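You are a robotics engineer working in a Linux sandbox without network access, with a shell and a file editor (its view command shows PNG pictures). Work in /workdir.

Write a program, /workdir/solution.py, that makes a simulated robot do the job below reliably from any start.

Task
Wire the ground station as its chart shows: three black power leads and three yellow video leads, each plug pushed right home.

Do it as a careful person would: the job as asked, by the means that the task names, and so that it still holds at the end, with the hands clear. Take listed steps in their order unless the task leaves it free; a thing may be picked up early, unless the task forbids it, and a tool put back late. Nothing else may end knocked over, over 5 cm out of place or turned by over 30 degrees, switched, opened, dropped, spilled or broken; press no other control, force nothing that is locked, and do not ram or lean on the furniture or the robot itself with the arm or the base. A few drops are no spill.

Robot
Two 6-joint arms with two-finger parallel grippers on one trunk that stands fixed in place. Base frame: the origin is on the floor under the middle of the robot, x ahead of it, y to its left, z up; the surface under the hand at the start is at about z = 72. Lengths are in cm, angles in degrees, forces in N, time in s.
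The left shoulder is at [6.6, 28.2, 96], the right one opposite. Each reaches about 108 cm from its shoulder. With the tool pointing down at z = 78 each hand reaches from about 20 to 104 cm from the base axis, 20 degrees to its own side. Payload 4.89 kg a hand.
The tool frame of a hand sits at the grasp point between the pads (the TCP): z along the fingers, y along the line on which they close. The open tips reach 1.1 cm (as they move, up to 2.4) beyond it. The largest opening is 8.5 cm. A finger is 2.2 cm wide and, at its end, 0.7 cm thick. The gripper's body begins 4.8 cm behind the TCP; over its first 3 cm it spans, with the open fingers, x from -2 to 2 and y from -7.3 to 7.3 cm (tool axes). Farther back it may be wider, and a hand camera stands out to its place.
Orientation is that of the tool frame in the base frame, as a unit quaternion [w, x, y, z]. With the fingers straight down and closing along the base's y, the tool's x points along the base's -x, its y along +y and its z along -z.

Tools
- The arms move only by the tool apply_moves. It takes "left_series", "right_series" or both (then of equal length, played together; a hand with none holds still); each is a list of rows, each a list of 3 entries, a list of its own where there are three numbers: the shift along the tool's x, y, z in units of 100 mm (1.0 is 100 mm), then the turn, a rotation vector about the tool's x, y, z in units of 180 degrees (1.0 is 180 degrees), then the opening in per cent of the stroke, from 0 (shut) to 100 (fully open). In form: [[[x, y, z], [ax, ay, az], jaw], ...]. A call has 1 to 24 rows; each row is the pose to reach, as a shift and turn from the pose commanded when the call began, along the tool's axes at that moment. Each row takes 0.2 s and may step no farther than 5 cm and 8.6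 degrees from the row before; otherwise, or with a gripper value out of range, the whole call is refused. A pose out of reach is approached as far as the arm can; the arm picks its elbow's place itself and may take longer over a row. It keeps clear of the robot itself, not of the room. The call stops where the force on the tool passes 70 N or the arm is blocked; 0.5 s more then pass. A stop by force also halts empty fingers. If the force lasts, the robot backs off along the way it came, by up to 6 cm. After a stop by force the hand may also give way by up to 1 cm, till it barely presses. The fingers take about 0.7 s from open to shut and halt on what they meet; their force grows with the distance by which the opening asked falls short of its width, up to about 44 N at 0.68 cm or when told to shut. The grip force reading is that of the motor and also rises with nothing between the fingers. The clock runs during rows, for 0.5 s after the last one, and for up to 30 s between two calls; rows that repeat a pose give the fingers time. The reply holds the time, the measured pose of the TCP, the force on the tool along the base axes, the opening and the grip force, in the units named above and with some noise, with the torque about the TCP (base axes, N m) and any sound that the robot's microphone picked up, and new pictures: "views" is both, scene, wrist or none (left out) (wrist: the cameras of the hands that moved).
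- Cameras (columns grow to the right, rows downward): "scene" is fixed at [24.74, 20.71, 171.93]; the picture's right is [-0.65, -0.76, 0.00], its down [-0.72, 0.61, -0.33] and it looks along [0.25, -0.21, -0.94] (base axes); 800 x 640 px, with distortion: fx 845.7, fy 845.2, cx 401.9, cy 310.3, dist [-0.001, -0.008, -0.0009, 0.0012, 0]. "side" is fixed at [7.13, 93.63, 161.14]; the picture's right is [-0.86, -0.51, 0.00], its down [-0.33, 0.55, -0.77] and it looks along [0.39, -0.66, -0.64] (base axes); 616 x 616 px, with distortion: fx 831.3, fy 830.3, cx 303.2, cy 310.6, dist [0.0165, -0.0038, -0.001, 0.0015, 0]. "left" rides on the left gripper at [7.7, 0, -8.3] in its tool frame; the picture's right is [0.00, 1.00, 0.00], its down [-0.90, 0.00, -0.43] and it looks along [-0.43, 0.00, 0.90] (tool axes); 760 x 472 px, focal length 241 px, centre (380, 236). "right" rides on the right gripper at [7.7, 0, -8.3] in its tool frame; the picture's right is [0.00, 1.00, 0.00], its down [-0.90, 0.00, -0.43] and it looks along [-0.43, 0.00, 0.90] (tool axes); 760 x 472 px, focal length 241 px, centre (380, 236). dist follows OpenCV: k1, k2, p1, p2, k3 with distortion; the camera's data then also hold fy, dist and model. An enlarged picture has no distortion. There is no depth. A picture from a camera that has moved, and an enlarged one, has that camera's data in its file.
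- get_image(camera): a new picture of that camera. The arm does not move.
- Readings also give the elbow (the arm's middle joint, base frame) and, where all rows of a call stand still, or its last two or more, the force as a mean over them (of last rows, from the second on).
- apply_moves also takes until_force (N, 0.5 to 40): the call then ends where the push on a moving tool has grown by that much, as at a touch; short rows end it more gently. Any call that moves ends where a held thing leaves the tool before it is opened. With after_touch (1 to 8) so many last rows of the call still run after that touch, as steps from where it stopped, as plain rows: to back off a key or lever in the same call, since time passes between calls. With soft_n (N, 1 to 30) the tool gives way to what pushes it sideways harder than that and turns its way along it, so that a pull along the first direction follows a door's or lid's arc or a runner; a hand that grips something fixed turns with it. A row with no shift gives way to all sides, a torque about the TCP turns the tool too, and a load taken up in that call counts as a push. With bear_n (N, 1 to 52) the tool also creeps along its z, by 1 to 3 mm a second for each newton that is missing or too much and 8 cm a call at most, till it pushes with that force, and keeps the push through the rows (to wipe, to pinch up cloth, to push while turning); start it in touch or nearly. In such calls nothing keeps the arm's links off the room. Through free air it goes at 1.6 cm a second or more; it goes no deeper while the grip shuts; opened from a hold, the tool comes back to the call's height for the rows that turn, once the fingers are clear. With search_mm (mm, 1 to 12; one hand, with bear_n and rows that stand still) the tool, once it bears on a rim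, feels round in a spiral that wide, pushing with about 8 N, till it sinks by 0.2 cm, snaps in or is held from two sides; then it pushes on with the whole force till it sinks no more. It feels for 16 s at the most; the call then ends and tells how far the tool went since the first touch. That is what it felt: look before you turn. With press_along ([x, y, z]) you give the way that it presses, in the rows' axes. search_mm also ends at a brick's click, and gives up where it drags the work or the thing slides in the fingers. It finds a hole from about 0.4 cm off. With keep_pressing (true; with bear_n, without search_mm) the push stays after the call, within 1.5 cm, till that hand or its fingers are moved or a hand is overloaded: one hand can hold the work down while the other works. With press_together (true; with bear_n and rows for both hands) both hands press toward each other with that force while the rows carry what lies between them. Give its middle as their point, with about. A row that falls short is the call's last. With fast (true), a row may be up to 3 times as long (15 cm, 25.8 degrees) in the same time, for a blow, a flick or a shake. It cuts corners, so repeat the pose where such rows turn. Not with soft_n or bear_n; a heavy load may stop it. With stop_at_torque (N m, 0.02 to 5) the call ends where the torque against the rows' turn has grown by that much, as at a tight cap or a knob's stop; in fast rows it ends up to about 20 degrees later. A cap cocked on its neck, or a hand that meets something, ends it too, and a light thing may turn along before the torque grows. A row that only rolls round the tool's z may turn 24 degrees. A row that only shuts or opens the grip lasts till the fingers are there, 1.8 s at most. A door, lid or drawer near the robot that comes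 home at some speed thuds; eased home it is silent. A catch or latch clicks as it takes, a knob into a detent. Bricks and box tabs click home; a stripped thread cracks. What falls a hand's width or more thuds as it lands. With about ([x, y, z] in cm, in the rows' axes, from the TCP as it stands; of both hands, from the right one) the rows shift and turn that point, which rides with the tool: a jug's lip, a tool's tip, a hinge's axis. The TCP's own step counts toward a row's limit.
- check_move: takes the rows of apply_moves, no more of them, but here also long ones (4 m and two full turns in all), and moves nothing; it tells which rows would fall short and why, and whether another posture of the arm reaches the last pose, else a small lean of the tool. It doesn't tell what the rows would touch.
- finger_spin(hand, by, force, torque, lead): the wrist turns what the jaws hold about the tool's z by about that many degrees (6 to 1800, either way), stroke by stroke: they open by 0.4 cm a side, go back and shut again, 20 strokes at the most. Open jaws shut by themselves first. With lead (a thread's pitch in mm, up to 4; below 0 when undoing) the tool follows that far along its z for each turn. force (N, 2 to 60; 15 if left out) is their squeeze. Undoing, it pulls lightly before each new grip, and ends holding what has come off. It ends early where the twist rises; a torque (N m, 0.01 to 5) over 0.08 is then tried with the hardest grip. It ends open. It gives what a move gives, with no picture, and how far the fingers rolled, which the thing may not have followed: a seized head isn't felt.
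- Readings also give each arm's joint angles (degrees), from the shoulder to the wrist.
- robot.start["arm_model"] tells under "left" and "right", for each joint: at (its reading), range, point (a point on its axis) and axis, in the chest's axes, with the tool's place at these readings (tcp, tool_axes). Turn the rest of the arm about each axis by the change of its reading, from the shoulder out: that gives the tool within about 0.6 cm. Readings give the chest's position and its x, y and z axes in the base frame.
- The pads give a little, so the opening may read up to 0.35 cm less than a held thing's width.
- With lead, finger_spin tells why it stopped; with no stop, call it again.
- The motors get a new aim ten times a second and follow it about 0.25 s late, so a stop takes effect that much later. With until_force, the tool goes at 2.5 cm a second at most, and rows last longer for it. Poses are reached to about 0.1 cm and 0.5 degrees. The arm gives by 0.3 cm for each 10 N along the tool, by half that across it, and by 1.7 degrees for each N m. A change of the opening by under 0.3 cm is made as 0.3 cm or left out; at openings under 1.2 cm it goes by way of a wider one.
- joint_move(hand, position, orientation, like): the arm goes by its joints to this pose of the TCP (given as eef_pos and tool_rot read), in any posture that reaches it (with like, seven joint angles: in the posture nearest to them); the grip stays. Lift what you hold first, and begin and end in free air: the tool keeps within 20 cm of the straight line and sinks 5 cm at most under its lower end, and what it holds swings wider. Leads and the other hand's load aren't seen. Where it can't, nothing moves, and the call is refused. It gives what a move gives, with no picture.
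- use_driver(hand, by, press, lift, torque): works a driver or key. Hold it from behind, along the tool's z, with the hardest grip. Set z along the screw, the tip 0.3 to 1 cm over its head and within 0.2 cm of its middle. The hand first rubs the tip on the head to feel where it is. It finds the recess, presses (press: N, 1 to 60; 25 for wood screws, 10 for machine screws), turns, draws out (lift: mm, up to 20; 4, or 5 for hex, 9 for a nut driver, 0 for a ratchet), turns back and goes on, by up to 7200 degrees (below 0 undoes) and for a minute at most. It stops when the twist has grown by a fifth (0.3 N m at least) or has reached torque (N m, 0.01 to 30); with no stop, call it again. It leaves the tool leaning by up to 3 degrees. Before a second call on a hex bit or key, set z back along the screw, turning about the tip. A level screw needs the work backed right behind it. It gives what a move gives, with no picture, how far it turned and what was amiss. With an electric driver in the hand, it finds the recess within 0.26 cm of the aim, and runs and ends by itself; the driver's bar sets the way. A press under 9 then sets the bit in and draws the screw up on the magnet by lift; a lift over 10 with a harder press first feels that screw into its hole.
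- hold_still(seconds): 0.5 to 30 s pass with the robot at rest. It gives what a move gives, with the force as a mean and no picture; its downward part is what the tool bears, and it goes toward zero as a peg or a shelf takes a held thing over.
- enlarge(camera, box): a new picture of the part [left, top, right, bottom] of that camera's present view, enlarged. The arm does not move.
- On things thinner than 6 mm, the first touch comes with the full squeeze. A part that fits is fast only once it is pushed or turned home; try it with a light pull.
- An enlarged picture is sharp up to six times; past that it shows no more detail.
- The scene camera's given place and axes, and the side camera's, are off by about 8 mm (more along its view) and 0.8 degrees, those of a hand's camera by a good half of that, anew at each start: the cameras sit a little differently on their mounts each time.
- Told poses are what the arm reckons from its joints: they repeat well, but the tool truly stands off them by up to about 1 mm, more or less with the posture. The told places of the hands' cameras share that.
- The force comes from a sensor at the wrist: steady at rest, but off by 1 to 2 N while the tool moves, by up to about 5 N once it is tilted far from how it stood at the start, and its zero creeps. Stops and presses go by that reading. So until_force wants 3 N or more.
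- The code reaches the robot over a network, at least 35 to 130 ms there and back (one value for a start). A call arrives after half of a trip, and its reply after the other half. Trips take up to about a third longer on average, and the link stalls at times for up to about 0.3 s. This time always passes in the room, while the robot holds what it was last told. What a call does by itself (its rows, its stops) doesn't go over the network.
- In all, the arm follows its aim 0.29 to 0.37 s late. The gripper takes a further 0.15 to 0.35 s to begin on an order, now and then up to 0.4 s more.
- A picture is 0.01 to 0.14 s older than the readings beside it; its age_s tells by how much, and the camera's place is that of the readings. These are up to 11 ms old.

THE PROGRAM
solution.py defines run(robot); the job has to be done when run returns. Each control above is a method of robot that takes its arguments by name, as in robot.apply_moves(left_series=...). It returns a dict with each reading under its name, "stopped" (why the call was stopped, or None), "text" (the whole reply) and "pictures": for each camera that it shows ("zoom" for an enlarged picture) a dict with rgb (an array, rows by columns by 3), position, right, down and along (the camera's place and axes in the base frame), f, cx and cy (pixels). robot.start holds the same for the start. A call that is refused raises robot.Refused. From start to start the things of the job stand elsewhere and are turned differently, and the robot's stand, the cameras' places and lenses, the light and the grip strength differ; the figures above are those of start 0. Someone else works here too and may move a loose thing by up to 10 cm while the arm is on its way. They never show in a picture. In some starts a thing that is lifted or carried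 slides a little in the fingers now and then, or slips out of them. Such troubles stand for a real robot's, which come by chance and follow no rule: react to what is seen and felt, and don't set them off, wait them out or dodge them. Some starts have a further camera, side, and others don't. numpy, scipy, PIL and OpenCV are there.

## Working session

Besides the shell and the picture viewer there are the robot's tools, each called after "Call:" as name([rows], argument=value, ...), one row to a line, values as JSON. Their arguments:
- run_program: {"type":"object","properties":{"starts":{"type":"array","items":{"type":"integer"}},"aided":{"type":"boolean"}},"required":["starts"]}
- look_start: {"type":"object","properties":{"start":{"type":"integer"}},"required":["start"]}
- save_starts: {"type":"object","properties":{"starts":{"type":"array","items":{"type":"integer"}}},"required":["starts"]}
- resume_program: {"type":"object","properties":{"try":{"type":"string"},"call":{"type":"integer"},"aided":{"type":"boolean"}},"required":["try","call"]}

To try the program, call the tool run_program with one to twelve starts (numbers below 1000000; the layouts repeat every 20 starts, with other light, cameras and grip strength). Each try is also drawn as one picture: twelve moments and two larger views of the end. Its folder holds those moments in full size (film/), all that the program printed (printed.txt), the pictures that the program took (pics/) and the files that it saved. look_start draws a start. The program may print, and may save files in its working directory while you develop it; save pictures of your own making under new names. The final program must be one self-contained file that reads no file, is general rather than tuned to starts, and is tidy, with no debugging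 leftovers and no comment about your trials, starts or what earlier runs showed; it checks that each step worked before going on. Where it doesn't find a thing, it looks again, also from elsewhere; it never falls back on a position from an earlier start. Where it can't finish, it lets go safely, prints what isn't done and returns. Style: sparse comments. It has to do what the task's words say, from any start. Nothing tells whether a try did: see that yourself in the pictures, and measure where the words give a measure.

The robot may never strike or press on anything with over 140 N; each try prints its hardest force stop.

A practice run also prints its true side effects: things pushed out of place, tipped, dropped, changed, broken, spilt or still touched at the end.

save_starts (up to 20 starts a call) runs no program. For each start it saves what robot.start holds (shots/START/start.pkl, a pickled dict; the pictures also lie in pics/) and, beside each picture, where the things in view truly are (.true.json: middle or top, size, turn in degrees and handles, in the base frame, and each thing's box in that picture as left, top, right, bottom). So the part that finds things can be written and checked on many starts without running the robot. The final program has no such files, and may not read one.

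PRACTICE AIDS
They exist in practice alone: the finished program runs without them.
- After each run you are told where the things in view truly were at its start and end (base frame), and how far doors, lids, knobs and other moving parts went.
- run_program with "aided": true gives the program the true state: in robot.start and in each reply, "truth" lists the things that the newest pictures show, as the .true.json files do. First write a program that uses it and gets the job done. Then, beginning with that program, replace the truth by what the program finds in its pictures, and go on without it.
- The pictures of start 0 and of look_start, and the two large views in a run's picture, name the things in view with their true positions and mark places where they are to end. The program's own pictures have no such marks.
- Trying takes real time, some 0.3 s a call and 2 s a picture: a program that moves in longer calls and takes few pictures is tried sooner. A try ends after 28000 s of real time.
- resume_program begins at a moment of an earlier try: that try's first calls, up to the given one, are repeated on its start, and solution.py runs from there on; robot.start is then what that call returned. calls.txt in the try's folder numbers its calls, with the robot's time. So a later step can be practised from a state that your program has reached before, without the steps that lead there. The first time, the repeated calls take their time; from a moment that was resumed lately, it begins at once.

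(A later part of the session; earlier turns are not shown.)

View /workdir/dev/m0.png

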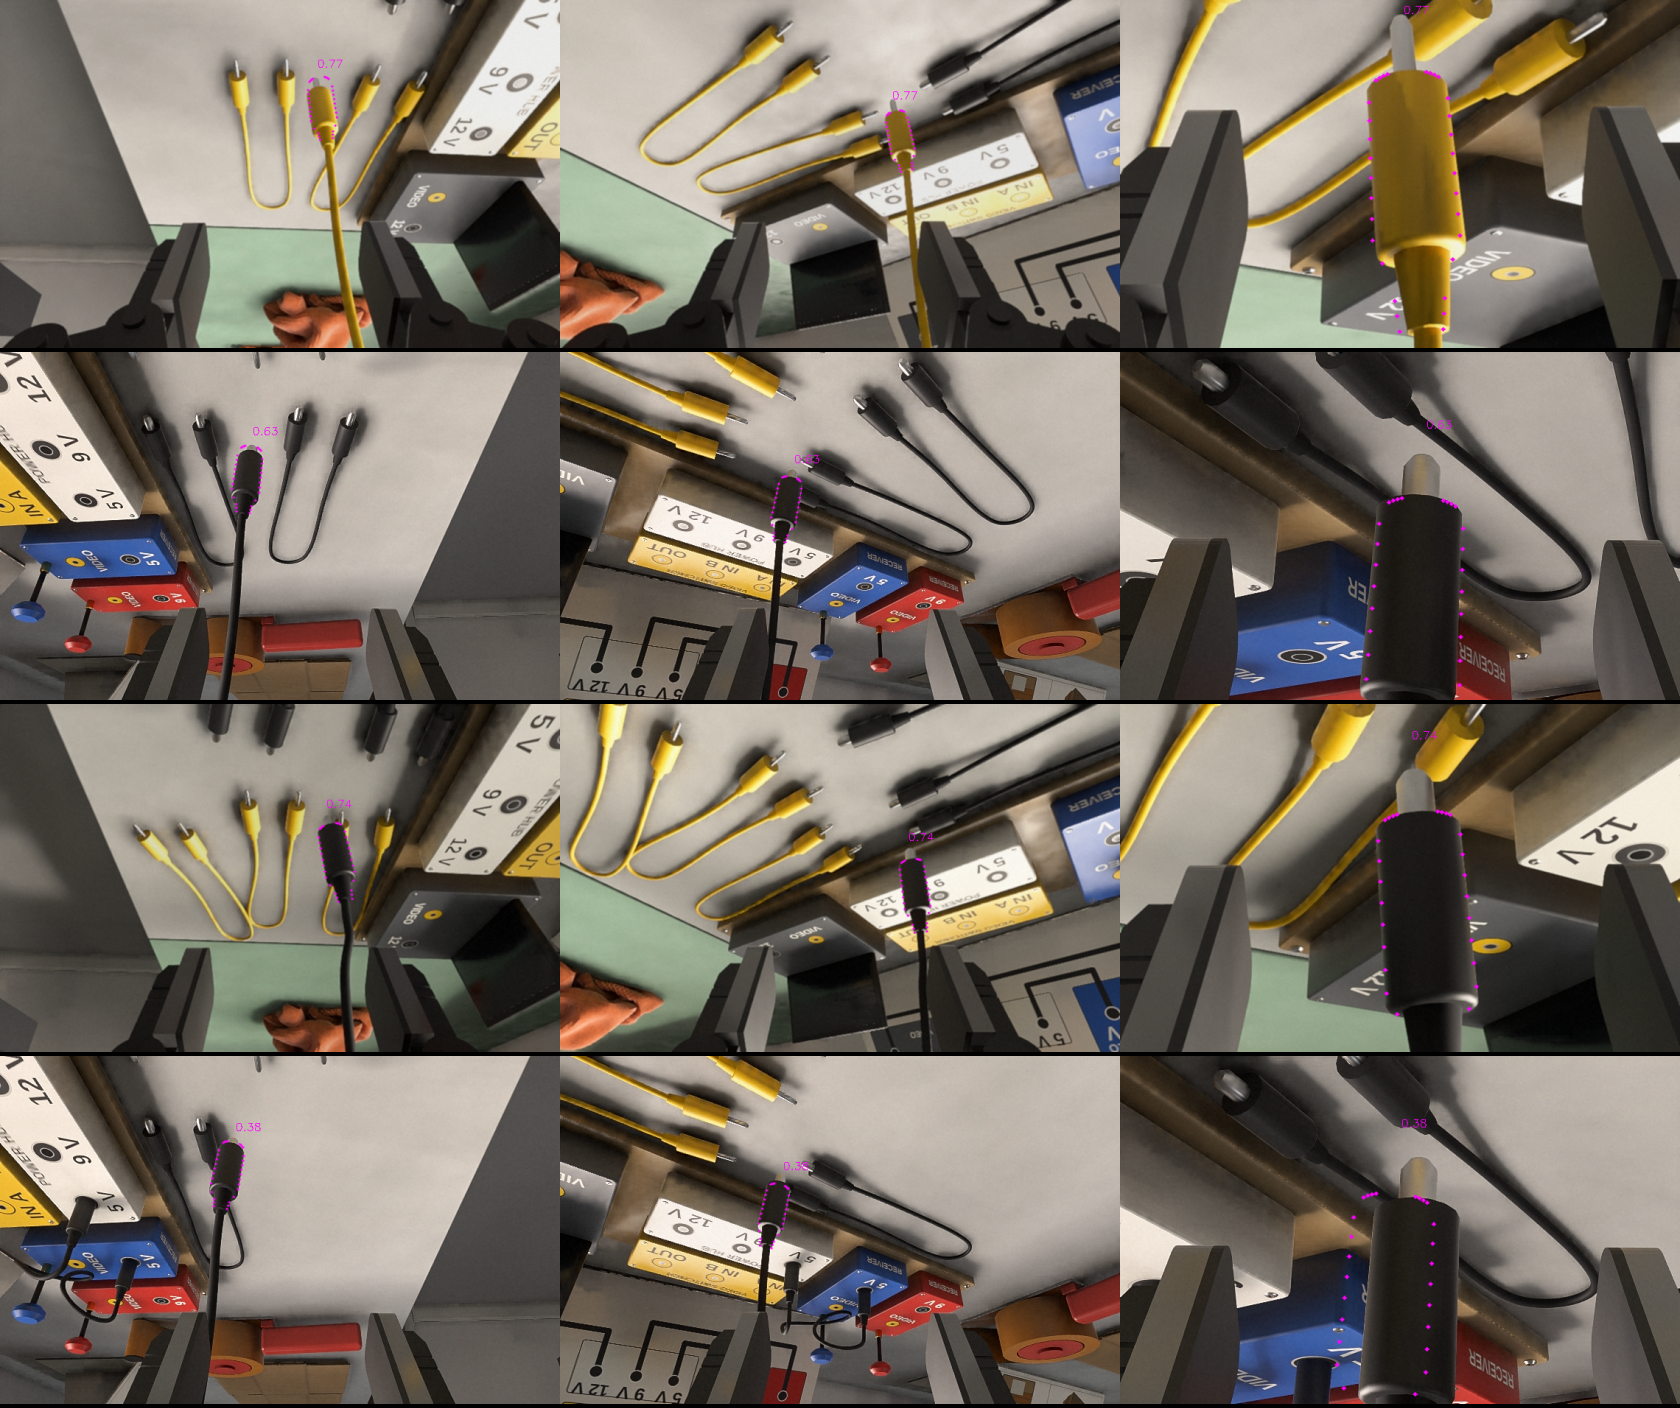

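```bash
cd /workdir; ls; ls dev dev/parts runs; cat dev/parts/a_head.py dev/parts/b_view.py dev/parts/c_board.py
```

```text
dev
pics
runs
shots
solution.py
start0
dev:
common.py
lib0.py
m0.png
m1.png
m2.png
m3.png
m4.png
mo.py
mont.py
mont2.py
mont3.py
parts
sh.py
t1.py
t2.py
t3.py
t4.py
tri.py
x1.py
x2.py

dev/parts:
a_head.py
b_view.py
c_board.py
c_plug.py
d_arms.py
z_rec.py

runs:
002_start0
003_start0
004_start0
005_start7
006_start7
007_start7
008_start7
009_start4
009_start8
"""Wires the ground station with two hands.

Each lead is lifted off the table, both of its plugs are taken in the air as
they hang, and the plugs are then pushed home one after the other.
"""
import cv2
import numpy as np
from scipy import ndimage
from scipy.optimize import least_squares
from scipy.spatial.transform import Rotation

HANDS = ("left", "right")
SIDE = {"left": 1, "right": -1}
OTHER = {"left": "right", "right": "left"}
UP = np.array([0.0, 0.0, 1.0])

# Board frame: origin at the hub's 9 V socket, x to the back, y to the left.
SOCKETS = {
    "red VIDEO": (5.2, 21.0), "red 9 V": (0.2, 21.0),
    "blue VIDEO": (5.2, 13.0), "blue 5 V": (0.2, 13.0),
    "IN A": (6.3, 4.8), "IN B": (6.3, 0.0), "OUT": (6.3, -4.8),
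    "hub 5 V": (0.0, 4.8), "hub 9 V": (0.0, 0.0), "hub 12 V": (0.0, -4.8),
    "monitor VIDEO": (0.4, -13.5), "monitor 12 V": (0.4, -19.5),
}
# The chart, back row first: kind of lead, left socket, right socket.
WIRING = (
    ("video", "blue VIDEO", "IN A"),
    ("video", "red VIDEO", "IN B"),
    ("video", "OUT", "monitor VIDEO"),
    ("power", "blue 5 V", "hub 5 V"),
    ("power", "red 9 V", "hub 9 V"),
    ("power", "hub 12 V", "monitor 12 V"),
)
BOXES = {"red": (-3.2, 8.4, 18.0, 24.0), "blue": (-3.2, 8.4, 10.0, 16.0),
         "yellow": (3.2, 8.5, -7.2, 7.2)}
TABLE_Z = 72.0
PANEL_HEIGHT = 3.4

PLUG_RADIUS, BODY, RELIEF = 0.6, 2.6, 1.1
PIN = {"video": 1.3, "power": 0.9}
PIN_RADIUS = {"video": 0.16, "power": 0.26}
FINGER_TIP = 2.4
STROKE = 8.5


class Trouble(Exception):
    """A step did not work."""


def unit(v):
    v = np.asarray(v, float)
    return v / np.linalg.norm(v, axis=-1, keepdims=True)


def turn(vector):
    return Rotation.from_rotvec(vector).as_matrix()


def about_z(degrees):
    return turn(UP * np.radians(degrees))


def angle_between(a, b):
    return np.degrees(np.arccos(np.clip(unit(a) @ unit(b), -1, 1)))


def tool_axes(yaw, lean, axis=-UP):
    """The tool leans off `axis` to its camera's side, which at yaw 0 faces the robot."""
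    out = about_z(yaw) @ [-1.0, 0.0, 0.0]
    out = unit(out - axis * (axis @ out))
    c, s = np.cos(np.radians(lean)), np.sin(np.radians(lean))
    x, z = axis * s + out * c, axis * c - out * s
    return np.stack([x, np.cross(z, x), z], 1)


def yaw_of(axes):
    return np.degrees(np.arctan2(-axes[0, 1], axes[1, 1]))


class View:
    """A picture and the camera that took it."""

    def __init__(self, picture, mount=None):
        self.rgb = np.asarray(picture["rgb"])
        self.told_place = np.array(picture["position"], float)
        self.told_axes = np.stack([picture[k] for k in ("right", "down", "along")], 1).astype(float)
        self.focal = np.array([picture["f"], picture.get("fy", picture["f"])])
        self.centre = np.array([picture["cx"], picture["cy"]])
        self.dist = picture.get("dist")
        self.set_mount(np.zeros(6) if mount is None else mount)

    def set_mount(self, mount):
        self.place = self.told_place + self.told_axes @ mount[:3]
        self.axes = self.told_axes @ turn(mount[3:])

    def project(self, points):
        q = (np.asarray(points) - self.place) @ self.axes
        xy = q[..., :2] / np.maximum(q[..., 2:], 1e-3)
        if self.dist is not None:
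            k1, k2, p1, p2, k3 = self.dist
            x, y = xy[..., 0], xy[..., 1]
            r2 = np.minimum(x * x + y * y, 1.5)
            k = 1 + r2 * (k1 + r2 * (k2 + r2 * k3))
            xy = np.stack([x * k + 2 * p1 * x * y + p2 * (r2 + 2 * x * x),
                           y * k + p1 * (r2 + 2 * y * y) + 2 * p2 * x * y], -1)
        return xy * self.focal + self.centre - PIXEL_OFFSET

    def ray(self, pixel):
        return unit(self.axes @ np.append((pixel + PIXEL_OFFSET - self.centre) / self.focal, 1.0))

    def inside(self, pixels, margin=0):
        h, w = self.rgb.shape[:2]
        u, v = pixels[..., 0], pixels[..., 1]
        return (u >= margin) & (u <= w - 1 - margin) & (v >= margin) & (v <= h - 1 - margin)

    def warp(self, points):
        """Colours at a 2-d grid of points in space, and which of them are in the picture."""
        uv = np.clip(self.project(points), -10, 1e4).astype(np.float32)
        image = cv2.remap(self.rgb, uv[..., 0], uv[..., 1], cv2.INTER_LINEAR, borderMode=cv2.BORDER_REPLICATE)
        return image.astype(np.float32), self.inside(uv)


PIXEL_OFFSET = 0.5


class Frame:
    """A level frame: a place and a yaw."""

    def __init__(self, origin, yaw):
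        self.origin, self.yaw = np.array(origin, float), float(yaw)
        self.axes = about_z(yaw)

    def at(self, x, y, z=0.0):
        return self.origin + np.stack(np.broadcast_arrays(x, y, z), -1) @ self.axes.T

    def local(self, point):
        return (point - self.origin) @ self.axes

    def grid(self, xs, ys, z=0.0):
        return self.at(xs[:, None], ys[None, :], z)


def blur(image, sigma):
    return cv2.GaussianBlur(image, (0, 0), sigma)


def peak(score):
    """Place of a map's maximum, to a fraction of a cell."""
    i, j = np.unravel_index(np.argmax(score), score.shape)
    place = np.array([i, j], float)
    for k, line, n in ((0, score[:, j], i), (1, score[i], j)):
        if 0 < n < len(line) - 1:
            a, b, c = line[n - 1:n + 2]
            place[k] += 0.5 * (a - c) / min(a - 2 * b + c, -1e-12)
    return place


def hues(image):
    r, g, b = np.moveaxis(image, -1, 0)
    top = image.max(-1) + 15.0
    return {"red": np.clip((r - np.maximum(g, b)) / top * 4 - 0.8, 0, 1),
            "blue": np.clip((b - np.maximum(r, g)) / top * 6 - 0.6, 0, 1),
            "yellow": np.clip((np.minimum(r, g * 1.15) - b) / top * 5 - 1.5, 0, 1)
            * np.clip((g / (r + 5) - 0.58) * 10, 0, 1)}


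def guess_board(views):
    """Rough frame of the board, from the colours of its boxes."""
    cell = 0.5
    xs, ys = np.arange(15, 115, cell), np.arange(-70, 70, cell)
    points = Frame([0, 0, TABLE_Z + PANEL_HEIGHT], 0).grid(xs, ys)
    maps = dict.fromkeys(BOXES, 0)
    for view in views:
        image, seen = view.warp(points)
        for colour, amount in hues(image).items():
            maps[colour] = maps[colour] + amount * seen / len(views)
    span = np.arange(-30, 30.1, cell)
    best = (-np.inf, None)
    for yaw in range(-45, 46, 3):
        local = Frame([0, 0, 0], -yaw).grid(span, span)
        score = 0
        for colour, (x0, x1, y0, y1) in BOXES.items():
            outside = np.maximum(np.maximum(x0 - local[..., 0], local[..., 0] - x1),
                                 np.maximum(y0 - local[..., 1], local[..., 1] - y1))
            box, rim = outside < 0, (outside > 1) & (outside < 4)
            kernel = (box / box.sum() - rim / rim.sum()).astype(np.float32)
            match = cv2.filter2D(maps[colour].astype(np.float32), -1, kernel, borderType=cv2.BORDER_CONSTANT)
            score = score + np.sqrt(np.maximum(match, 0)) / len(BOXES)
        if score.max() > best[0]:
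            i, j = peak(score)
            best = (score.max(), Frame([xs[0] + i * cell, ys[0] + j * cell, TABLE_Z + PANEL_HEIGHT], yaw))
    return best


def ring_map(view, frame, x, y, reach, cell):
    """How much of the pattern round each place near (x, y) is a ring of a socket's size."""
    pad = int(np.ceil(1.15 / cell))
    n = int(np.ceil(reach / cell))
    span = np.arange(-n - pad, n + pad + 1) * cell
    image, seen = view.warp(frame.grid(x + span, y + span))
    image = blur(np.log(image + 25), 0.06 / cell)
    gx, gy = (g / cell for g in np.gradient(image, axis=(0, 1)))
    energy = (gx * gx + gy * gy).mean(-1)
    dx, dy = np.mgrid[-pad:pad + 1, -pad:pad + 1] * cell
    radius = np.maximum(np.hypot(dx, dy), cell)
    round_part = total = 0
    for r in np.arange(0.62, 0.96, 0.08):
        ring = np.exp(-0.5 * ((radius - r) / 0.05) ** 2)
        ring /= ring.sum()
        outward = cv2.filter2D(gx, -1, ring * dx / radius) + cv2.filter2D(gy, -1, ring * dy / radius)
        round_part = round_part + (outward ** 2).mean(-1)
        total = total + cv2.filter2D(energy, -1, ring) + 0.01
    whole = ndimage.minimum_filter(seen, 2 * pad - 1)
    return (round_part / total * whole)[pad:-pad, pad:-pad]


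def find_socket(view, frame, name, reach=0.5):
    """Centre of a socket near its place in the frame, or None."""
    cell = 0.04
    x, y = SOCKETS[name]
    score = ring_map(view, frame, x, y, reach, cell)
    offset = (peak(score) - len(score) // 2) * cell
    if score.max() < 0.4 or np.abs(offset).max() > reach - cell:
        return None
    return frame.at(x + offset[0], y + offset[1])


def settle_board(view, frame, reach=2.5, swing=4):
    """Shifts and turns the frame to where the rings of all sockets agree."""
    cell = 0.1
    places = np.array(list(SOCKETS.values()))
    maps = [ndimage.maximum_filter(ring_map(view, frame, x, y, reach + 2, cell) ** 2, 3) for x, y in places]
    n, middle = int(reach / cell), len(maps[0]) // 2
    best = (-np.inf, None)
    for yaw in np.arange(-swing, swing + 0.1, 0.5):
        shifts = np.rint((places @ about_z(yaw)[:2, :2].T - places) / cell).astype(int) + middle
        score = blur(sum(m[i - n:i + n + 1, j - n:j + n + 1] for m, (i, j) in zip(maps, shifts)), 1)
        if score.max() > best[0]:
            best = (score.max(), Frame(frame.at(*(peak(score) - n) * cell), frame.yaw + yaw))
    return best[1]


def sight_sockets(view, frame, reach=0.5):
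    found = {name: find_socket(view, frame, name, reach) for name in SOCKETS}
    return {name: view.project(p) for name, p in found.items() if p is not None}


def calibrate(views, sightings, frame):
    """Fits the board's frame and the hand camera's true mount to the sighted sockets."""
    def errors(v):
        board = Frame(v[:3], v[3])
        out = []
        for view, seen in zip(views, sightings):
            view.set_mount(v[4:])
            for name, pixel in seen.items():
                out.append((view.project(board.at(*SOCKETS[name])) - pixel) * 241 / view.focal[0])
        return np.concatenate(out + [v[4:7] * 0.8, v[7:] * 50])

    start = np.concatenate([frame.origin, [frame.yaw], np.zeros(6)])
    fit = least_squares(errors, start, loss="soft_l1", f_scale=0.5, x_scale="jac")
    misfit = np.median(np.abs(errors(fit.x)[:-6]))
    return Frame(fit.x[:3], fit.x[3]), fit.x[4:], misfit
```

```bash
cd /workdir; cat dev/parts/c_plug.py dev/parts/d_arms.py
```

```text
def outline_table():
    """Points of a plug's outline: distance along it, radius, angle round it, end, weight."""
    rows = []
    for phi in (0.0, np.pi):
        rows += [(s, PLUG_RADIUS, phi, 0, 0.2 / 8) for s in np.linspace(-0.15, 0.25 - BODY, 8)]
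        rows += [(-BODY - s, 0.4 - 0.12 * s, phi, 0, 0.125 / 3) for s in (0.6, 0.8, 1.0)]
    for sign in (1, -1):
        rows += [(0.0, PLUG_RADIUS, np.arccos(sign * w), 1, 0.25 / 8) for w in (0.48, 0.58, 0.68, 0.78)]
        rows += [(0.04 - BODY, 0.58, np.arccos(sign * 0.84), -1, 0.05)]
    return np.array(rows).T


ALONG, RADIUS, ROUND, END, WEIGHT = outline_table()
CORE = np.array([-0.45, -0.9, -1.3, -1.7, -2.2, -3.1])


def outline(shoulder, axis, eye):
    """Outline points and outward normals of plugs (n by 3) as seen from `eye`."""
    shoulder, axis = shoulder[:, None], axis[:, None]
    centre = shoulder + ALONG[:, None] * axis
    sight = unit(eye - centre)
    facing = np.sum(axis * sight, -1, keepdims=True)
    across = unit(np.cross(axis, sight))
    near, ahead = unit(sight - facing * axis), unit(axis - facing * sight)
    cos, sin = np.cos(ROUND)[:, None], (np.sin(ROUND) * END)[:, None]
    points = centre + RADIUS[:, None] * (cos * across - sin * np.sign(facing) * near)
    normals = cos * across * np.where(END[:, None] == 0, 1, np.abs(facing) + 0.05) + sin * ahead
    ray = unit(points - eye)
    return points, unit(normals - ray * np.sum(normals * ray, -1, keepdims=True))


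class Sight:
    """A view made ready for finding one kind of lead."""

    def __init__(self, view, kind):
        self.view, self.kind = view, kind
        image = blur(view.rgb.astype(np.float32), 0.7 + view.focal[0] / 1500)
        top = image.max(-1)
        if kind == "video":
            self.level = np.minimum(image[..., 0], 1.2 * image[..., 1]) - image[..., 2]
            self.tone = self.level / (top + 12) / 0.25
            self.fill = np.clip((self.tone - 1.6) * 2.5, 0, 1)
        else:
            self.level = -top
            self.tone = -np.log(top + 8) / 0.5
            self.fill = np.clip((0.62 - top / np.percentile(top, 85)) * 7, 0, 1)

    def sample(self, layer, points):
        uv = self.view.project(points)
        values = ndimage.map_coordinates(layer, [uv[..., 1], uv[..., 0]], order=1, mode="nearest")
        return values, self.view.inside(uv)

    def contrast(self, points, normals, gap):
        inner, seen = self.sample(self.tone, points - gap * normals)
        return np.clip(inner - self.sample(self.tone, points + gap * normals)[0], -0.5, 1) * seen

    def score(self, shoulder, axis, gap=0.13, weight=WEIGHT):
        """How well plugs at these poses match the picture, 1 at best."""
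        shoulder, axis = np.broadcast_arrays(np.atleast_2d(shoulder), np.atleast_2d(axis))
        edges = self.contrast(*outline(shoulder, axis, self.view.place), gap) @ weight / weight.sum()
        fill, seen = self.sample(self.fill, shoulder[:, None] + CORE[:, None] * axis[:, None])
        return edges * (fill * seen).mean(-1)

    def edges(self, plug, reach):
        """The outline, the distance from each point to the picture's edge, and its trust."""
        points, normals = (a[0] for a in outline(plug.shoulder[None], plug.axis[None], self.view.place))
        steps = np.linspace(-1, 1, 41) * (reach + 0.04)
        profile = self.sample(self.level, points[:, None] + steps[:, None] * normals[:, None])[0]
        drop = -ndimage.gaussian_filter1d(profile, 1.5, order=1, mode="nearest")
        best = np.argmax(drop * np.exp(-0.5 * (steps / reach) ** 2), 1)
        near = np.maximum(drop, 0) ** 4 * (np.abs(np.arange(41) - best[:, None]) <= 3) + 1e-12
        shift = near @ steps / near.sum(1)
        trust = np.clip(self.contrast(points + shift[:, None] * normals, normals, 0.09), 0, 1)
        return points, normals, shift, trust


class Plug:
    """The middle of the body's front face, and the way the pin points."""

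    def __init__(self, shoulder, axis, score=0.0):
        self.shoulder, self.axis, self.score = np.array(shoulder, float), unit(axis), score

    def at(self, along):
        return self.shoulder + along * self.axis

    def carried(self, pose):
        return Plug(pose[0] + pose[1] @ self.shoulder, pose[1] @ self.axis, self.score)

    def within(self, pose):
        return Plug(pose[1].T @ (self.shoulder - pose[0]), pose[1].T @ self.axis, self.score)


def refine(plug, sights, shifts, swings, weight=WEIGHT, reaches=(0.3, 0.25, 0.18, 0.12, 0.08)):
    """Fits the outline to the pictures' edges, moving the plug only in the given ways."""
    shifts, swings = (np.reshape(v, (-1, 3)) for v in (shifts, swings))
    for reach in reaches:
        rows, gaps, trusts = [], [], []
        for sight in sights:
            points, normals, shift, trust = sight.edges(plug, reach)
            lever = (points - plug.shoulder) @ plug.axis
            rows.append(np.hstack([normals @ shifts.T, normals @ swings.T * lever[:, None]]))
            gaps.append(shift)
            trusts.append(trust * (weight > 0))
        rows, gaps, trusts = np.vstack(rows), np.hstack(gaps), np.hstack(trusts)
        step = np.zeros(rows.shape[1])
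        for spread in (1.0, 0.5, 0.25, 0.15):
            w = trusts / (1 + ((rows @ step - gaps) / (spread * reach)) ** 2)
            step = np.linalg.solve((rows.T * w) @ rows + 0.05 * np.eye(len(step)), (rows.T * w) @ gaps)
        plug = Plug(plug.shoulder + step[:len(shifts)] @ shifts, plug.axis + step[len(shifts):] @ swings)
    plug.score = float(np.mean([s.score(plug.shoulder, plug.axis, weight=weight)[0] for s in sights]))
    return plug


def best_matches(sights, middles, axes, count, apart):
    """The best separate plugs, out of all these body middles and directions."""
    scores = np.array([np.mean([s.score(middles + axis * BODY / 2, axis, 0.2) for s in sights], 0) for axis in axes])
    best, found = scores.max(0), []
    while len(found) < count and best.size and best.max() > 0.2:
        i = np.argmax(best)
        axis = axes[np.argmax(scores[:, i])]
        found.append(Plug(middles[i] + axis * BODY / 2, axis))
        best[np.linalg.norm(middles - middles[i], axis=1) < apart] = 0
    return found


def hanging_plug(sights, middle, reach=5.5):
    """The plug that hangs near `middle`, seen from two or more sides."""
    span = np.arange(-reach, reach, 0.22)
    places = middle + np.stack(np.meshgrid(span, span, span[np.abs(span) < 4.5]), -1).reshape(-1, 3)
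    rating = np.zeros(len(places))
    for sight in sights:
        across = unit(np.cross(UP, middle - sight.view.place))
        probes = np.array([[0, 0], [0, 0.8], [0, -0.8], [0.3, 0], [-0.3, 0]]) @ [across, UP]
        for probe in probes:
            fill, seen = sight.sample(sight.fill, places + probe)
            keep = fill * seen > 0.3
            places, rating = places[keep], rating[keep]
        for side in (across, -across):
            for rise in (-0.7, 0, 0.7):
                rating += sight.contrast(places + UP * rise + side * PLUG_RADIUS, side, 0.27)
    places = places[np.argsort(-rating)[:1500]]
    axes = [-UP] + [unit(about_z(a) @ [0.17, 0, -1]) for a in range(0, 360, 60)]
    found = [refine(p, sights, np.eye(3), np.eye(3)[:2]) for p in best_matches(sights, places, axes, 6, 0.6)]
    return max(found, key=lambda p: p.score, default=None)


def lying_plugs(sight, frame, xs, ys):
    """Plugs on the table, within a grid of the board's frame."""
    cell = xs[1] - xs[0]
    places = frame.grid(xs, ys, PLUG_RADIUS - PANEL_HEIGHT)
    fill, seen = sight.sample(sight.fill, places)
    tone = sight.sample(sight.tone, places)[0].astype(np.float32)
    thick, wide = (cv2.morphologyEx(tone, op, disc(r / cell)) for op, r in
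                   ((cv2.MORPH_ERODE, 0.33), (cv2.MORPH_OPEN, 1.6)))
    rating = (thick - wide) * seen * (fill > 0.3)
    order = np.argsort(-rating, axis=None)[:1500]
    places = places.reshape(-1, 3)[order[rating.ravel()[order] > 0.3]]
    axes = [about_z(a)[:, 0] for a in range(0, 360, 12)]
    found = [refine(p, [sight], np.eye(3)[:2], np.cross(UP, p.axis))
             for p in best_matches([sight], places, axes, 14, 0.95)]
    plugs = []
    for plug in sorted(found, key=lambda p: -p.score):
        if plug.score > 0.45 and all(np.linalg.norm(plug.at(-1.3) - p.at(-1.3)) > 0.95 for p in plugs):
            plugs.append(plug)
    return plugs


def disc(radius):
    n = int(radius)
    return (np.hypot(*np.mgrid[-n:n + 1, -n:n + 1]) <= radius).astype(np.uint8)


class Arms:
    """Moves the hands by poses in the base frame."""

    def __init__(self, robot):
        self.robot = robot
        self.reply = robot.start
        self.opening = {h: min(STROKE, self.width(h)) for h in HANDS}
        self.mount = {h: np.zeros(6) for h in HANDS}

    def pose(self, hand):
        w, x, y, z = self.reply[hand + "_tool_rot"]
        return np.array(self.reply[hand + "_eef_pos"], float), Rotation.from_quat([x, y, z, w]).as_matrix()

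    def width(self, hand):
        return self.reply[hand + "_gripper_width"]

    def force(self, hand):
        return np.array(self.reply[hand + "_force"], float)

    def row(self, hand, base, pose):
        shift = base[1].T @ (pose[0] - base[0]) / 10
        spin = Rotation.from_matrix(base[1].T @ pose[1]).as_rotvec() / np.pi
        return [shift.tolist(), spin.tolist(), float(np.clip(self.opening[hand] / STROKE * 100, 0, 100))]

    def play(self, tracks, **options):
        """Runs the hands through equally long lists of poses; False if that was stopped."""
        base = {h: self.pose(h) for h in tracks}
        length = len(next(iter(tracks.values())))
        for first in range(0, length, 24):
            part = {h: track[first:first + 24] for h, track in tracks.items()}
            series = {h + "_series": [self.row(h, base[h], pose) for pose in part[h]] for h in part}
            self.reply = self.robot.apply_moves(**series, **options)
            if self.reply["stopped"]:
                return False
            base = {h: part[h][-1] for h in part}
        return True

    def move(self, goals, speed=22.0, rest=0, **options):
        """Takes each hand smoothly through its list of poses, all in step."""
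        curves = {h: Curve([self.pose(h)] + list(poses)) for h, poses in goals.items()}
        for count in range(1, 400):
            s = np.arange(count + 1) / count
            s = s - 0.6 * np.sin(2 * np.pi * s) / (2 * np.pi)
            tracks = {h: [curve.at(t) for t in s] for h, curve in curves.items()}
            if all(small_steps(track, speed * 0.2) for track in tracks.values()):
                break
        return self.play({h: track[1:] + track[-1:] * rest for h, track in tracks.items()}, **options)

    def go(self, hand, place, axes, **options):
        return self.move({hand: [(place, axes)]}, **options)

    def grip(self, hand, opening):
        self.opening[hand] = opening
        self.play({hand: [self.pose(hand)]})

    def wait(self, seconds):
        self.reply = self.robot.hold_still(seconds=seconds)

    def look(self, camera):
        return View(self.robot.get_image(camera=camera)["pictures"][camera], self.mount.get(camera))

    def zoom(self, hand, point, factor):
        """An enlarged picture of the hand's camera round a point."""
        place, axes = self.pose(hand)
        q = (axes.T @ (point - place) - CAMERA_PLACE) @ CAMERA_AXES
        half = CAMERA_SIZE / 2 / factor
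        middle = np.clip(CAMERA_SIZE / 2 + CAMERA_FOCAL * q[:2] / max(q[2], 1), half, CAMERA_SIZE - half)
        box = [int(round(v)) for v in (*(middle - half), *(middle + half))]
        return View(self.robot.enlarge(camera=hand, box=box)["pictures"]["zoom"], self.mount[hand])


CAMERA_PLACE = np.array([7.75, 0.0, -8.3])
CAMERA_AXES = np.array([[0.0, 1.0, 0.0], [-0.902, 0.0, -0.431], [-0.431, 0.0, 0.902]]).T
CAMERA_SIZE = np.array([760.0, 472.0])
CAMERA_FOCAL = 241.3


class Curve:
    """Poses joined by straight lines; the yaw never passes through a half turn."""

    def __init__(self, poses):
        self.places = [np.asarray(p, float) for p, _ in poses]
        self.yaws = [yaw_of(axes) for _, axes in poses]
        self.tilts = [about_z(-yaw) @ axes for yaw, (_, axes) in zip(self.yaws, poses)]
        self.spins = [Rotation.from_matrix(a.T @ b).as_rotvec() for a, b in zip(self.tilts, self.tilts[1:])]

    def at(self, t):
        t = np.clip(t, 0, 1) * len(self.spins)
        i = min(int(t), len(self.spins) - 1)
        t -= i
        yaw = self.yaws[i] + t * (self.yaws[i + 1] - self.yaws[i])
        return (self.places[i] + t * (self.places[i + 1] - self.places[i]),
                about_z(yaw) @ self.tilts[i] @ turn(self.spins[i] * t))


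def small_steps(track, longest):
    least_trace = 1 + 2 * np.cos(np.radians(8.2))
    return all(np.linalg.norm(b[0] - a[0]) <= longest and np.sum(a[1] * b[1]) >= least_trace
               for a, b in zip(track, track[1:]))
```

```bash
cd /workdir; cat dev/parts/z_rec.py dev/x1.py dev/common.py dev/sh.py
```

```text
import pickle as _pk, time as _time
class Rec:
    def __init__(s, robot):
        s.r=robot; s.start=robot.start; s.Refused=robot.Refused; s.n=0; s.tag=''; s.f=open('rec.pkl','wb'); s.put('start',{},robot.start)
    def put(s,name,kw,r):
        d={k:v for k,v in r.items() if k!='pictures'}
        d['pictures']={c:{**p,'rgb':cv2.imencode('.png',np.asarray(p['rgb']))[1]} for c,p in r.get('pictures',{}).items()}
        _pk.dump((s.n,s.tag,name,kw,d),s.f); s.f.flush()
    def note(s,name,**kw): _pk.dump((s.n,s.tag,'note:'+name,kw,{'pictures':{}}),s.f); s.f.flush()
    def __getattr__(s,name):
        fn=getattr(s.r,name)
        def call(**kw):
            r=fn(**kw); s.n+=1; s.put(name,kw,r)
            extra=[l for l in r['text'].split('\n') if not l.startswith(('left_','right_','chest','t:','left joints','right joints')) and l.strip()]
            if extra and name not in('get_image','enlarge'): print('   [%d %s t=%s]'%(s.n,name,r.get('t')),' | '.join(e[:150] for e in extra))
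            return r
        return call
def true_things(r):
    t=r.get('truth') or []
    return t['things'] if isinstance(t,dict) else t


LEAN=30.0
OFF=[[0,0,0],[.2,0,0],[-.2,.1,0],[0,.3,0],[.25,-.25,0],[-.3,-.1,0]]
PLUG_AXIS=np.array([0.5,0,0.866]); SHOULDER=np.array([0.3,0,2.4])+0.78*PLUG_AXIS
def pose_for(shoulder,axes,back=0,held=SHOULDER): return shoulder-axes@(held+[0,0,back]),axes
def run(robot):
    robot=Rec(robot); A=Arms(robot); t0=_time.time()
    sc,board=guess_board([View(robot.start['pictures'][c]) for c in('scene','left','right')])
    park=lambda h:(board.at(-18,SIDE[h]*45,30),tool_axes(0,0))
    A.move({h:[park(h)] for h in HANDS})
    B={}
    for h in HANDS:
        views=[];sight=[]; robot.tag='cal'
        for yaw,lean,dist in((0,0,16),(-70,10,16),(-45,35,16),(0,35,9),(45,35,16),(70,10,16)):
            R=tool_axes(yaw*SIDE[h],lean)
            A.go(h,board.at(1,SIDE[h]*2)-R@[5.2,0,dist],R)
            v=A.look(h); views.append(v); sight.append(sight_sockets(v,settle_board(v,board)))
        B[h],A.mount[h],mis=calibrate(views,sight,board)
        print(h,[len(s) for s in sight],B[h].origin.round(2),round(B[h].yaw,2),A.mount[h][:3].round(2),np.degrees(A.mount[h][3:]).round(2),mis)
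        A.go(h,*park(h))
    robot.note('cal',mount=A.mount,boards={h:(B[h].origin,B[h].yaw) for h in B})
    def plugs(kind,cam='scene'):
        r=robot.get_image(camera=cam); return [t for t in true_things(r) if t['name']==kind+' plug'],[t for t in true_things(r) if t['name']==kind+' lead']
    def hanging(kind,h,near):
        r=robot.get_image(camera=h); P=[t for t in true_things(r) if t['name']==kind+' plug' and t['centre'][2]>75]
        t=min(P,key=lambda t:np.linalg.norm(np.array(t['centre'])-near)); print('   hang',A.reply['t'],t['centre'],t['tilt'],t['yaw'])
        return np.array(t['centre'])-UP*(BODY+RELIEF-PIN[kind])/2
    def take(kind,h,spot):
        robot.tag='air'
        A.opening[h]=5.0
        for dy in(25,-25):
            R=tool_axes(-SIDE[h]*(60+dy),LEAN); A.go(h,*pose_for(spot,R,8))
            A.zoom(h,spot+UP*2,2.2); s=hanging(kind,h,spot)
        R=tool_axes(-SIDE[h]*60,LEAN); A.move({h:[pose_for(s,R,5),pose_for(s,R,0)]},speed=12)
        s=hanging(kind,h,spot); A.go(h,*pose_for(s,R)); A.zoom(h,s+UP*1,5)
        A.grip(h,0); print('   took',h,A.width(h)); robot.tag='held'; A.zoom(h,s+UP*1,5); hanging(kind,h,spot)
    def insert(kind,h,name,yaw):
        robot.tag='ins'
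        S=B[h].at(*SOCKETS[name]); R=tool_axes(yaw,LEAN)
        A.move({h:[pose_for(S+UP*(PIN[kind]+5)-[1.5,0,0],R),pose_for(S+UP*(PIN[kind]+1.2)-[1.5,0,0],R),pose_for(S+UP*(PIN[kind]+0.6),R)]},speed=12)
        v=A.zoom(h,S+UP*1,4); p=find_socket(v,B[h],name); print('   socket',None if p is None else (p-S).round(2))
        off=OFF.pop(0); print('   off',off); A.go(h,*pose_for(S+UP*(PIN[kind]+0.15)+off,R))
        A.reply=robot.apply_moves(**{h+'_series':[[[0,0,0],[0,0,0],0]]*3},bear_n=36,search_mm=5,press_along=(R.T@-UP).tolist())
        p,Rn=A.pose(h); print('   end',(p+Rn@SHOULDER-S).round(2),A.force(h),A.width(h))
        A.grip(h,2.8); p,Rn=A.pose(h); A.go(h,p-Rn[:,2]*5,Rn); A.zoom(h,S+UP*1.5,3)
        r=robot.get_image(camera=h); print('   true',[(t['centre'],t['tilt']) for t in true_things(r) if 'plug' in t['name'] and np.linalg.norm(t['centre']-S)<4],S.round(2))
    for kind,ls,rs in WIRING[3:]:
        print('LEAD',kind,ls,rs,A.reply['t'],round(_time.time()-t0))
        robot.tag='table'
        h='right' if kind=='video' else 'left'; o=OTHER[h]
        R=tool_axes(0,-10); A.opening[h]=STROKE; A.go(h,board.at(-8,SIDE[h]*10,22),R)
        P,L=plugs(kind,h); P=[t for t in P if t['centre'][2]<73]; robot.get_image(camera='scene')
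        t=min(P,key=lambda t:t['centre'][0]); c=np.array(t['centre'])
        e=min((np.array(k) for l in L for k in l['corners']),key=lambda k:abs(np.linalg.norm(k-c)-2.2)+abs(k[2]-c[2]))
        a=unit((c-e)*[1,1,0]); yaw=np.degrees(np.arctan2(-a[1],-a[0])); R=tool_axes(yaw,0)
        g=c.copy(); g[2]=TABLE_Z+0.15+FINGER_TIP; A.opening[h]=2.6
        A.go(h,g+UP*6,R); robot.tag='pick'; A.zoom(h,c,2.5); A.go(h,g,R,speed=10); A.grip(h,0); print('   picked',c,yaw,A.width(h))
        spot=board.at(-15,0,5)
        A.go(h,g+UP*37,R)
        hi=lambda k:pose_for(spot+UP*29,tool_axes(-SIDE[k]*60,LEAN))
        R=tool_axes(-SIDE[h]*60,LEAN)
        A.move({h:[(spot+UP*33-R@[-3,0,1.8],R)],o:[pose_for(spot+[0,SIDE[o]*8,3],tool_axes(-SIDE[o]*85,LEAN),8)]})
        take(kind,o,spot)
        robot.tag='swap'
        mid=lambda k:pose_for(spot+[0,SIDE[k]*10,15],tool_axes(-SIDE[k]*70,LEAN))
        A.move({o:[mid(o),hi(o)],h:[mid(h),pose_for(spot+[0,SIDE[h]*2,3],tool_axes(-SIDE[h]*70,LEAN))]},speed=16)
        robot.get_image(camera='scene')
        A.grip(h,5.0); p,Rn=A.pose(h); A.go(h,p-Rn[:,2]*6,Rn)
        take(kind,h,spot)
        robot.tag='carry'
        SL,SR=B['left'].at(*SOCKETS[ls]),B['right'].at(*SOCKETS[rs]); m=(SL+SR)/2
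        first='right' if SOCKETS[ls][1]>5 else 'left'; second=OTHER[first]
        S={'left':SL,'right':SR}; N={'left':ls,'right':rs}
        A.move({k:[mid(k)] for k in HANDS},speed=16)
        A.move({first:[pose_for(S[first]+[-2,0,12],tool_axes(-SIDE[first]*15,LEAN))],second:[pose_for(S[first]+[0,SIDE[second]*20,14],tool_axes(-SIDE[second]*50,LEAN))]},speed=16)
        robot.get_image(camera='scene')
        insert(kind,first,N[first],-SIDE[first]*15)
        p,Rn=A.pose(first); A.move({first:[(p+[-4,0,10],Rn),park(first)]})
        robot.get_image(camera='scene')
        A.go(second,*pose_for(S[second]+[0,0,11],tool_axes(-SIDE[second]*10,LEAN)),speed=14)
        insert(kind,second,N[second],-SIDE[second]*10)
        p,Rn=A.pose(second); A.move({second:[(p+[-4,0,10],Rn),park(second)]})
        robot.tag='done'; robot.get_image(camera='scene')
    h='right'; S=B[h].at(*SOCKETS['monitor 12 V']); R=tool_axes(10,LEAN); robot.tag='unplug'
    A.move({h:[pose_for(S,R,12)]}); A.go(h,*pose_for(S+UP*0.1,R),speed=6); A.grip(h,0); p0,R=A.pose(h)
    for k in range(12):
        A.reply=robot.apply_moves(right_series=[[(R.T@UP*0.02).tolist(),[0,0,0],0]]*3); print(k,(A.pose(h)[0]-p0).round(2),A.force(h),A.width(h))
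    A.zoom(h,S+UP*2,3)
    print(_time.time()-t0)
import pickle, json, numpy as np, cv2
def load(s): return pickle.load(open(f'/workdir/shots/{s}/start.pkl','rb'))
def proj(p,P):
    P=np.asarray(P,float); d=P-np.asarray(p['position'])
    z=d@np.asarray(p['along']); x=(d@np.asarray(p['right']))/z; y=(d@np.asarray(p['down']))/z
    if p.get('dist') is not None:
        k1,k2,p1,p2,k3=p['dist']; r2=x*x+y*y; k=1+k1*r2+k2*r2*r2+k3*r2**3
        x,y=x*k+2*p1*x*y+p2*(r2+2*x*x), y*k+p1*(r2+2*y*y)+2*p2*x*y
    return np.stack([x*p['f']+p['cx'],y*p.get('fy',p['f'])+p['cy']],-1)
def ortho(p,x0,x1,y0,y1,z,res):
    xs=np.arange(x1,x0,-res); ys=np.arange(y1,y0,-res)
    X,Y=np.meshgrid(xs,ys,indexing='ij')
    uv=proj(p,np.stack([X,Y,np.full_like(X,z)],-1)).astype(np.float32)
    return cv2.remap(p['rgb'],uv[...,0],uv[...,1],cv2.INTER_CUBIC)
def things(s):
    out=[]
    for c in ('scene','side','left','right'):
        try: t=json.load(open(f'/workdir/shots/{s}/pics/000_{c}.true.json'))['things']
        except FileNotFoundError: continue
        for a in t:
            if not any(b['name']==a['name'] and b['centre']==a['centre'] for b in out): out.append(a)
    return out
def loadpic(path):
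    p=json.load(open(path[:-4]+'.json')); p['rgb']=cv2.imread(path)[:,:,::-1].copy()
    for k in('position','right','down','along'): p[k]=np.array(p[k])
    return p
def records(run):
    import glob
    f=open(glob.glob(f'/workdir/runs/{run}*/rec.pkl')[0],'rb'); out=[]
    while True:
        try: out.append(pickle.load(f))
        except (EOFError,pickle.UnpicklingError): break
    return out
def dec(p): return {**p,'rgb':cv2.imdecode(p['rgb'],1)}
def true_things(r):
    t=r.get('truth') or []
    return t['things'] if isinstance(t,dict) else t
def tile(ims,cols,W,H=None,names=None,out='/workdir/dev/m0.png'):
    H=H or int(W*0.63); o=[]
    for k,im in enumerate(ims):
        im=np.clip(im,0,255).astype(np.uint8)
        if im.ndim==2: im=np.dstack([im]*3)
        s=min(W/im.shape[1],H/im.shape[0]); im=cv2.resize(im,None,fx=s,fy=s,interpolation=cv2.INTER_AREA)[:H,:W,::-1]
        c=np.zeros((H,W,3),np.uint8); c[:im.shape[0],:im.shape[1]]=im
        if names: cv2.putText(c,str(names[k]),(5,H-8),0,0.55,(255,0,255),2)
        o.append(c)
    while len(o)%cols: o.append(np.zeros_like(o[0]))
    cv2.imwrite(out,np.vstack([np.hstack(o[i:i+cols]) for i in range(0,len(o),cols)]))
def draw(view,plugs,outline,im=None,col=(255,0,255)):
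    im=view.rgb.copy() if im is None else im
    for p in plugs:
        pts,_=outline(p.shoulder[None],p.axis[None],view.place)
        for q in view.project(pts[0]): cv2.circle(im,(int(round(q[0]*8)),int(round(q[1]*8))),int(8*max(1,view.focal[0]/500)),col,-1,cv2.LINE_AA,3)
        q=view.project(p.at(1.5)); cv2.putText(im,'%.2f'%p.score,(int(q[0]),int(q[1])),0,0.5,col,1)
    return im
import sys; sys.path.insert(0,'dev')
from common import *
run=sys.argv[1]; cols=int(sys.argv[2]); W=int(sys.argv[3]); sel=sys.argv[4:]
R=records(run); ims=[];names=[]
for n,tag,name,kw,r in R:
    for c,p in r['pictures'].items():
        ok=False
        for s in sel:
            if s[0].isdigit():
                a,_,b=s.partition('-'); ok|=int(a)<=n<=int(b or a)
            else: ok|= s==tag or s==tag+':'+c
        if ok: ims.append(dec(p)['rgb']); names.append(f'{n} {tag} {c}')
print(names); tile(ims,cols,W,names=names)
```

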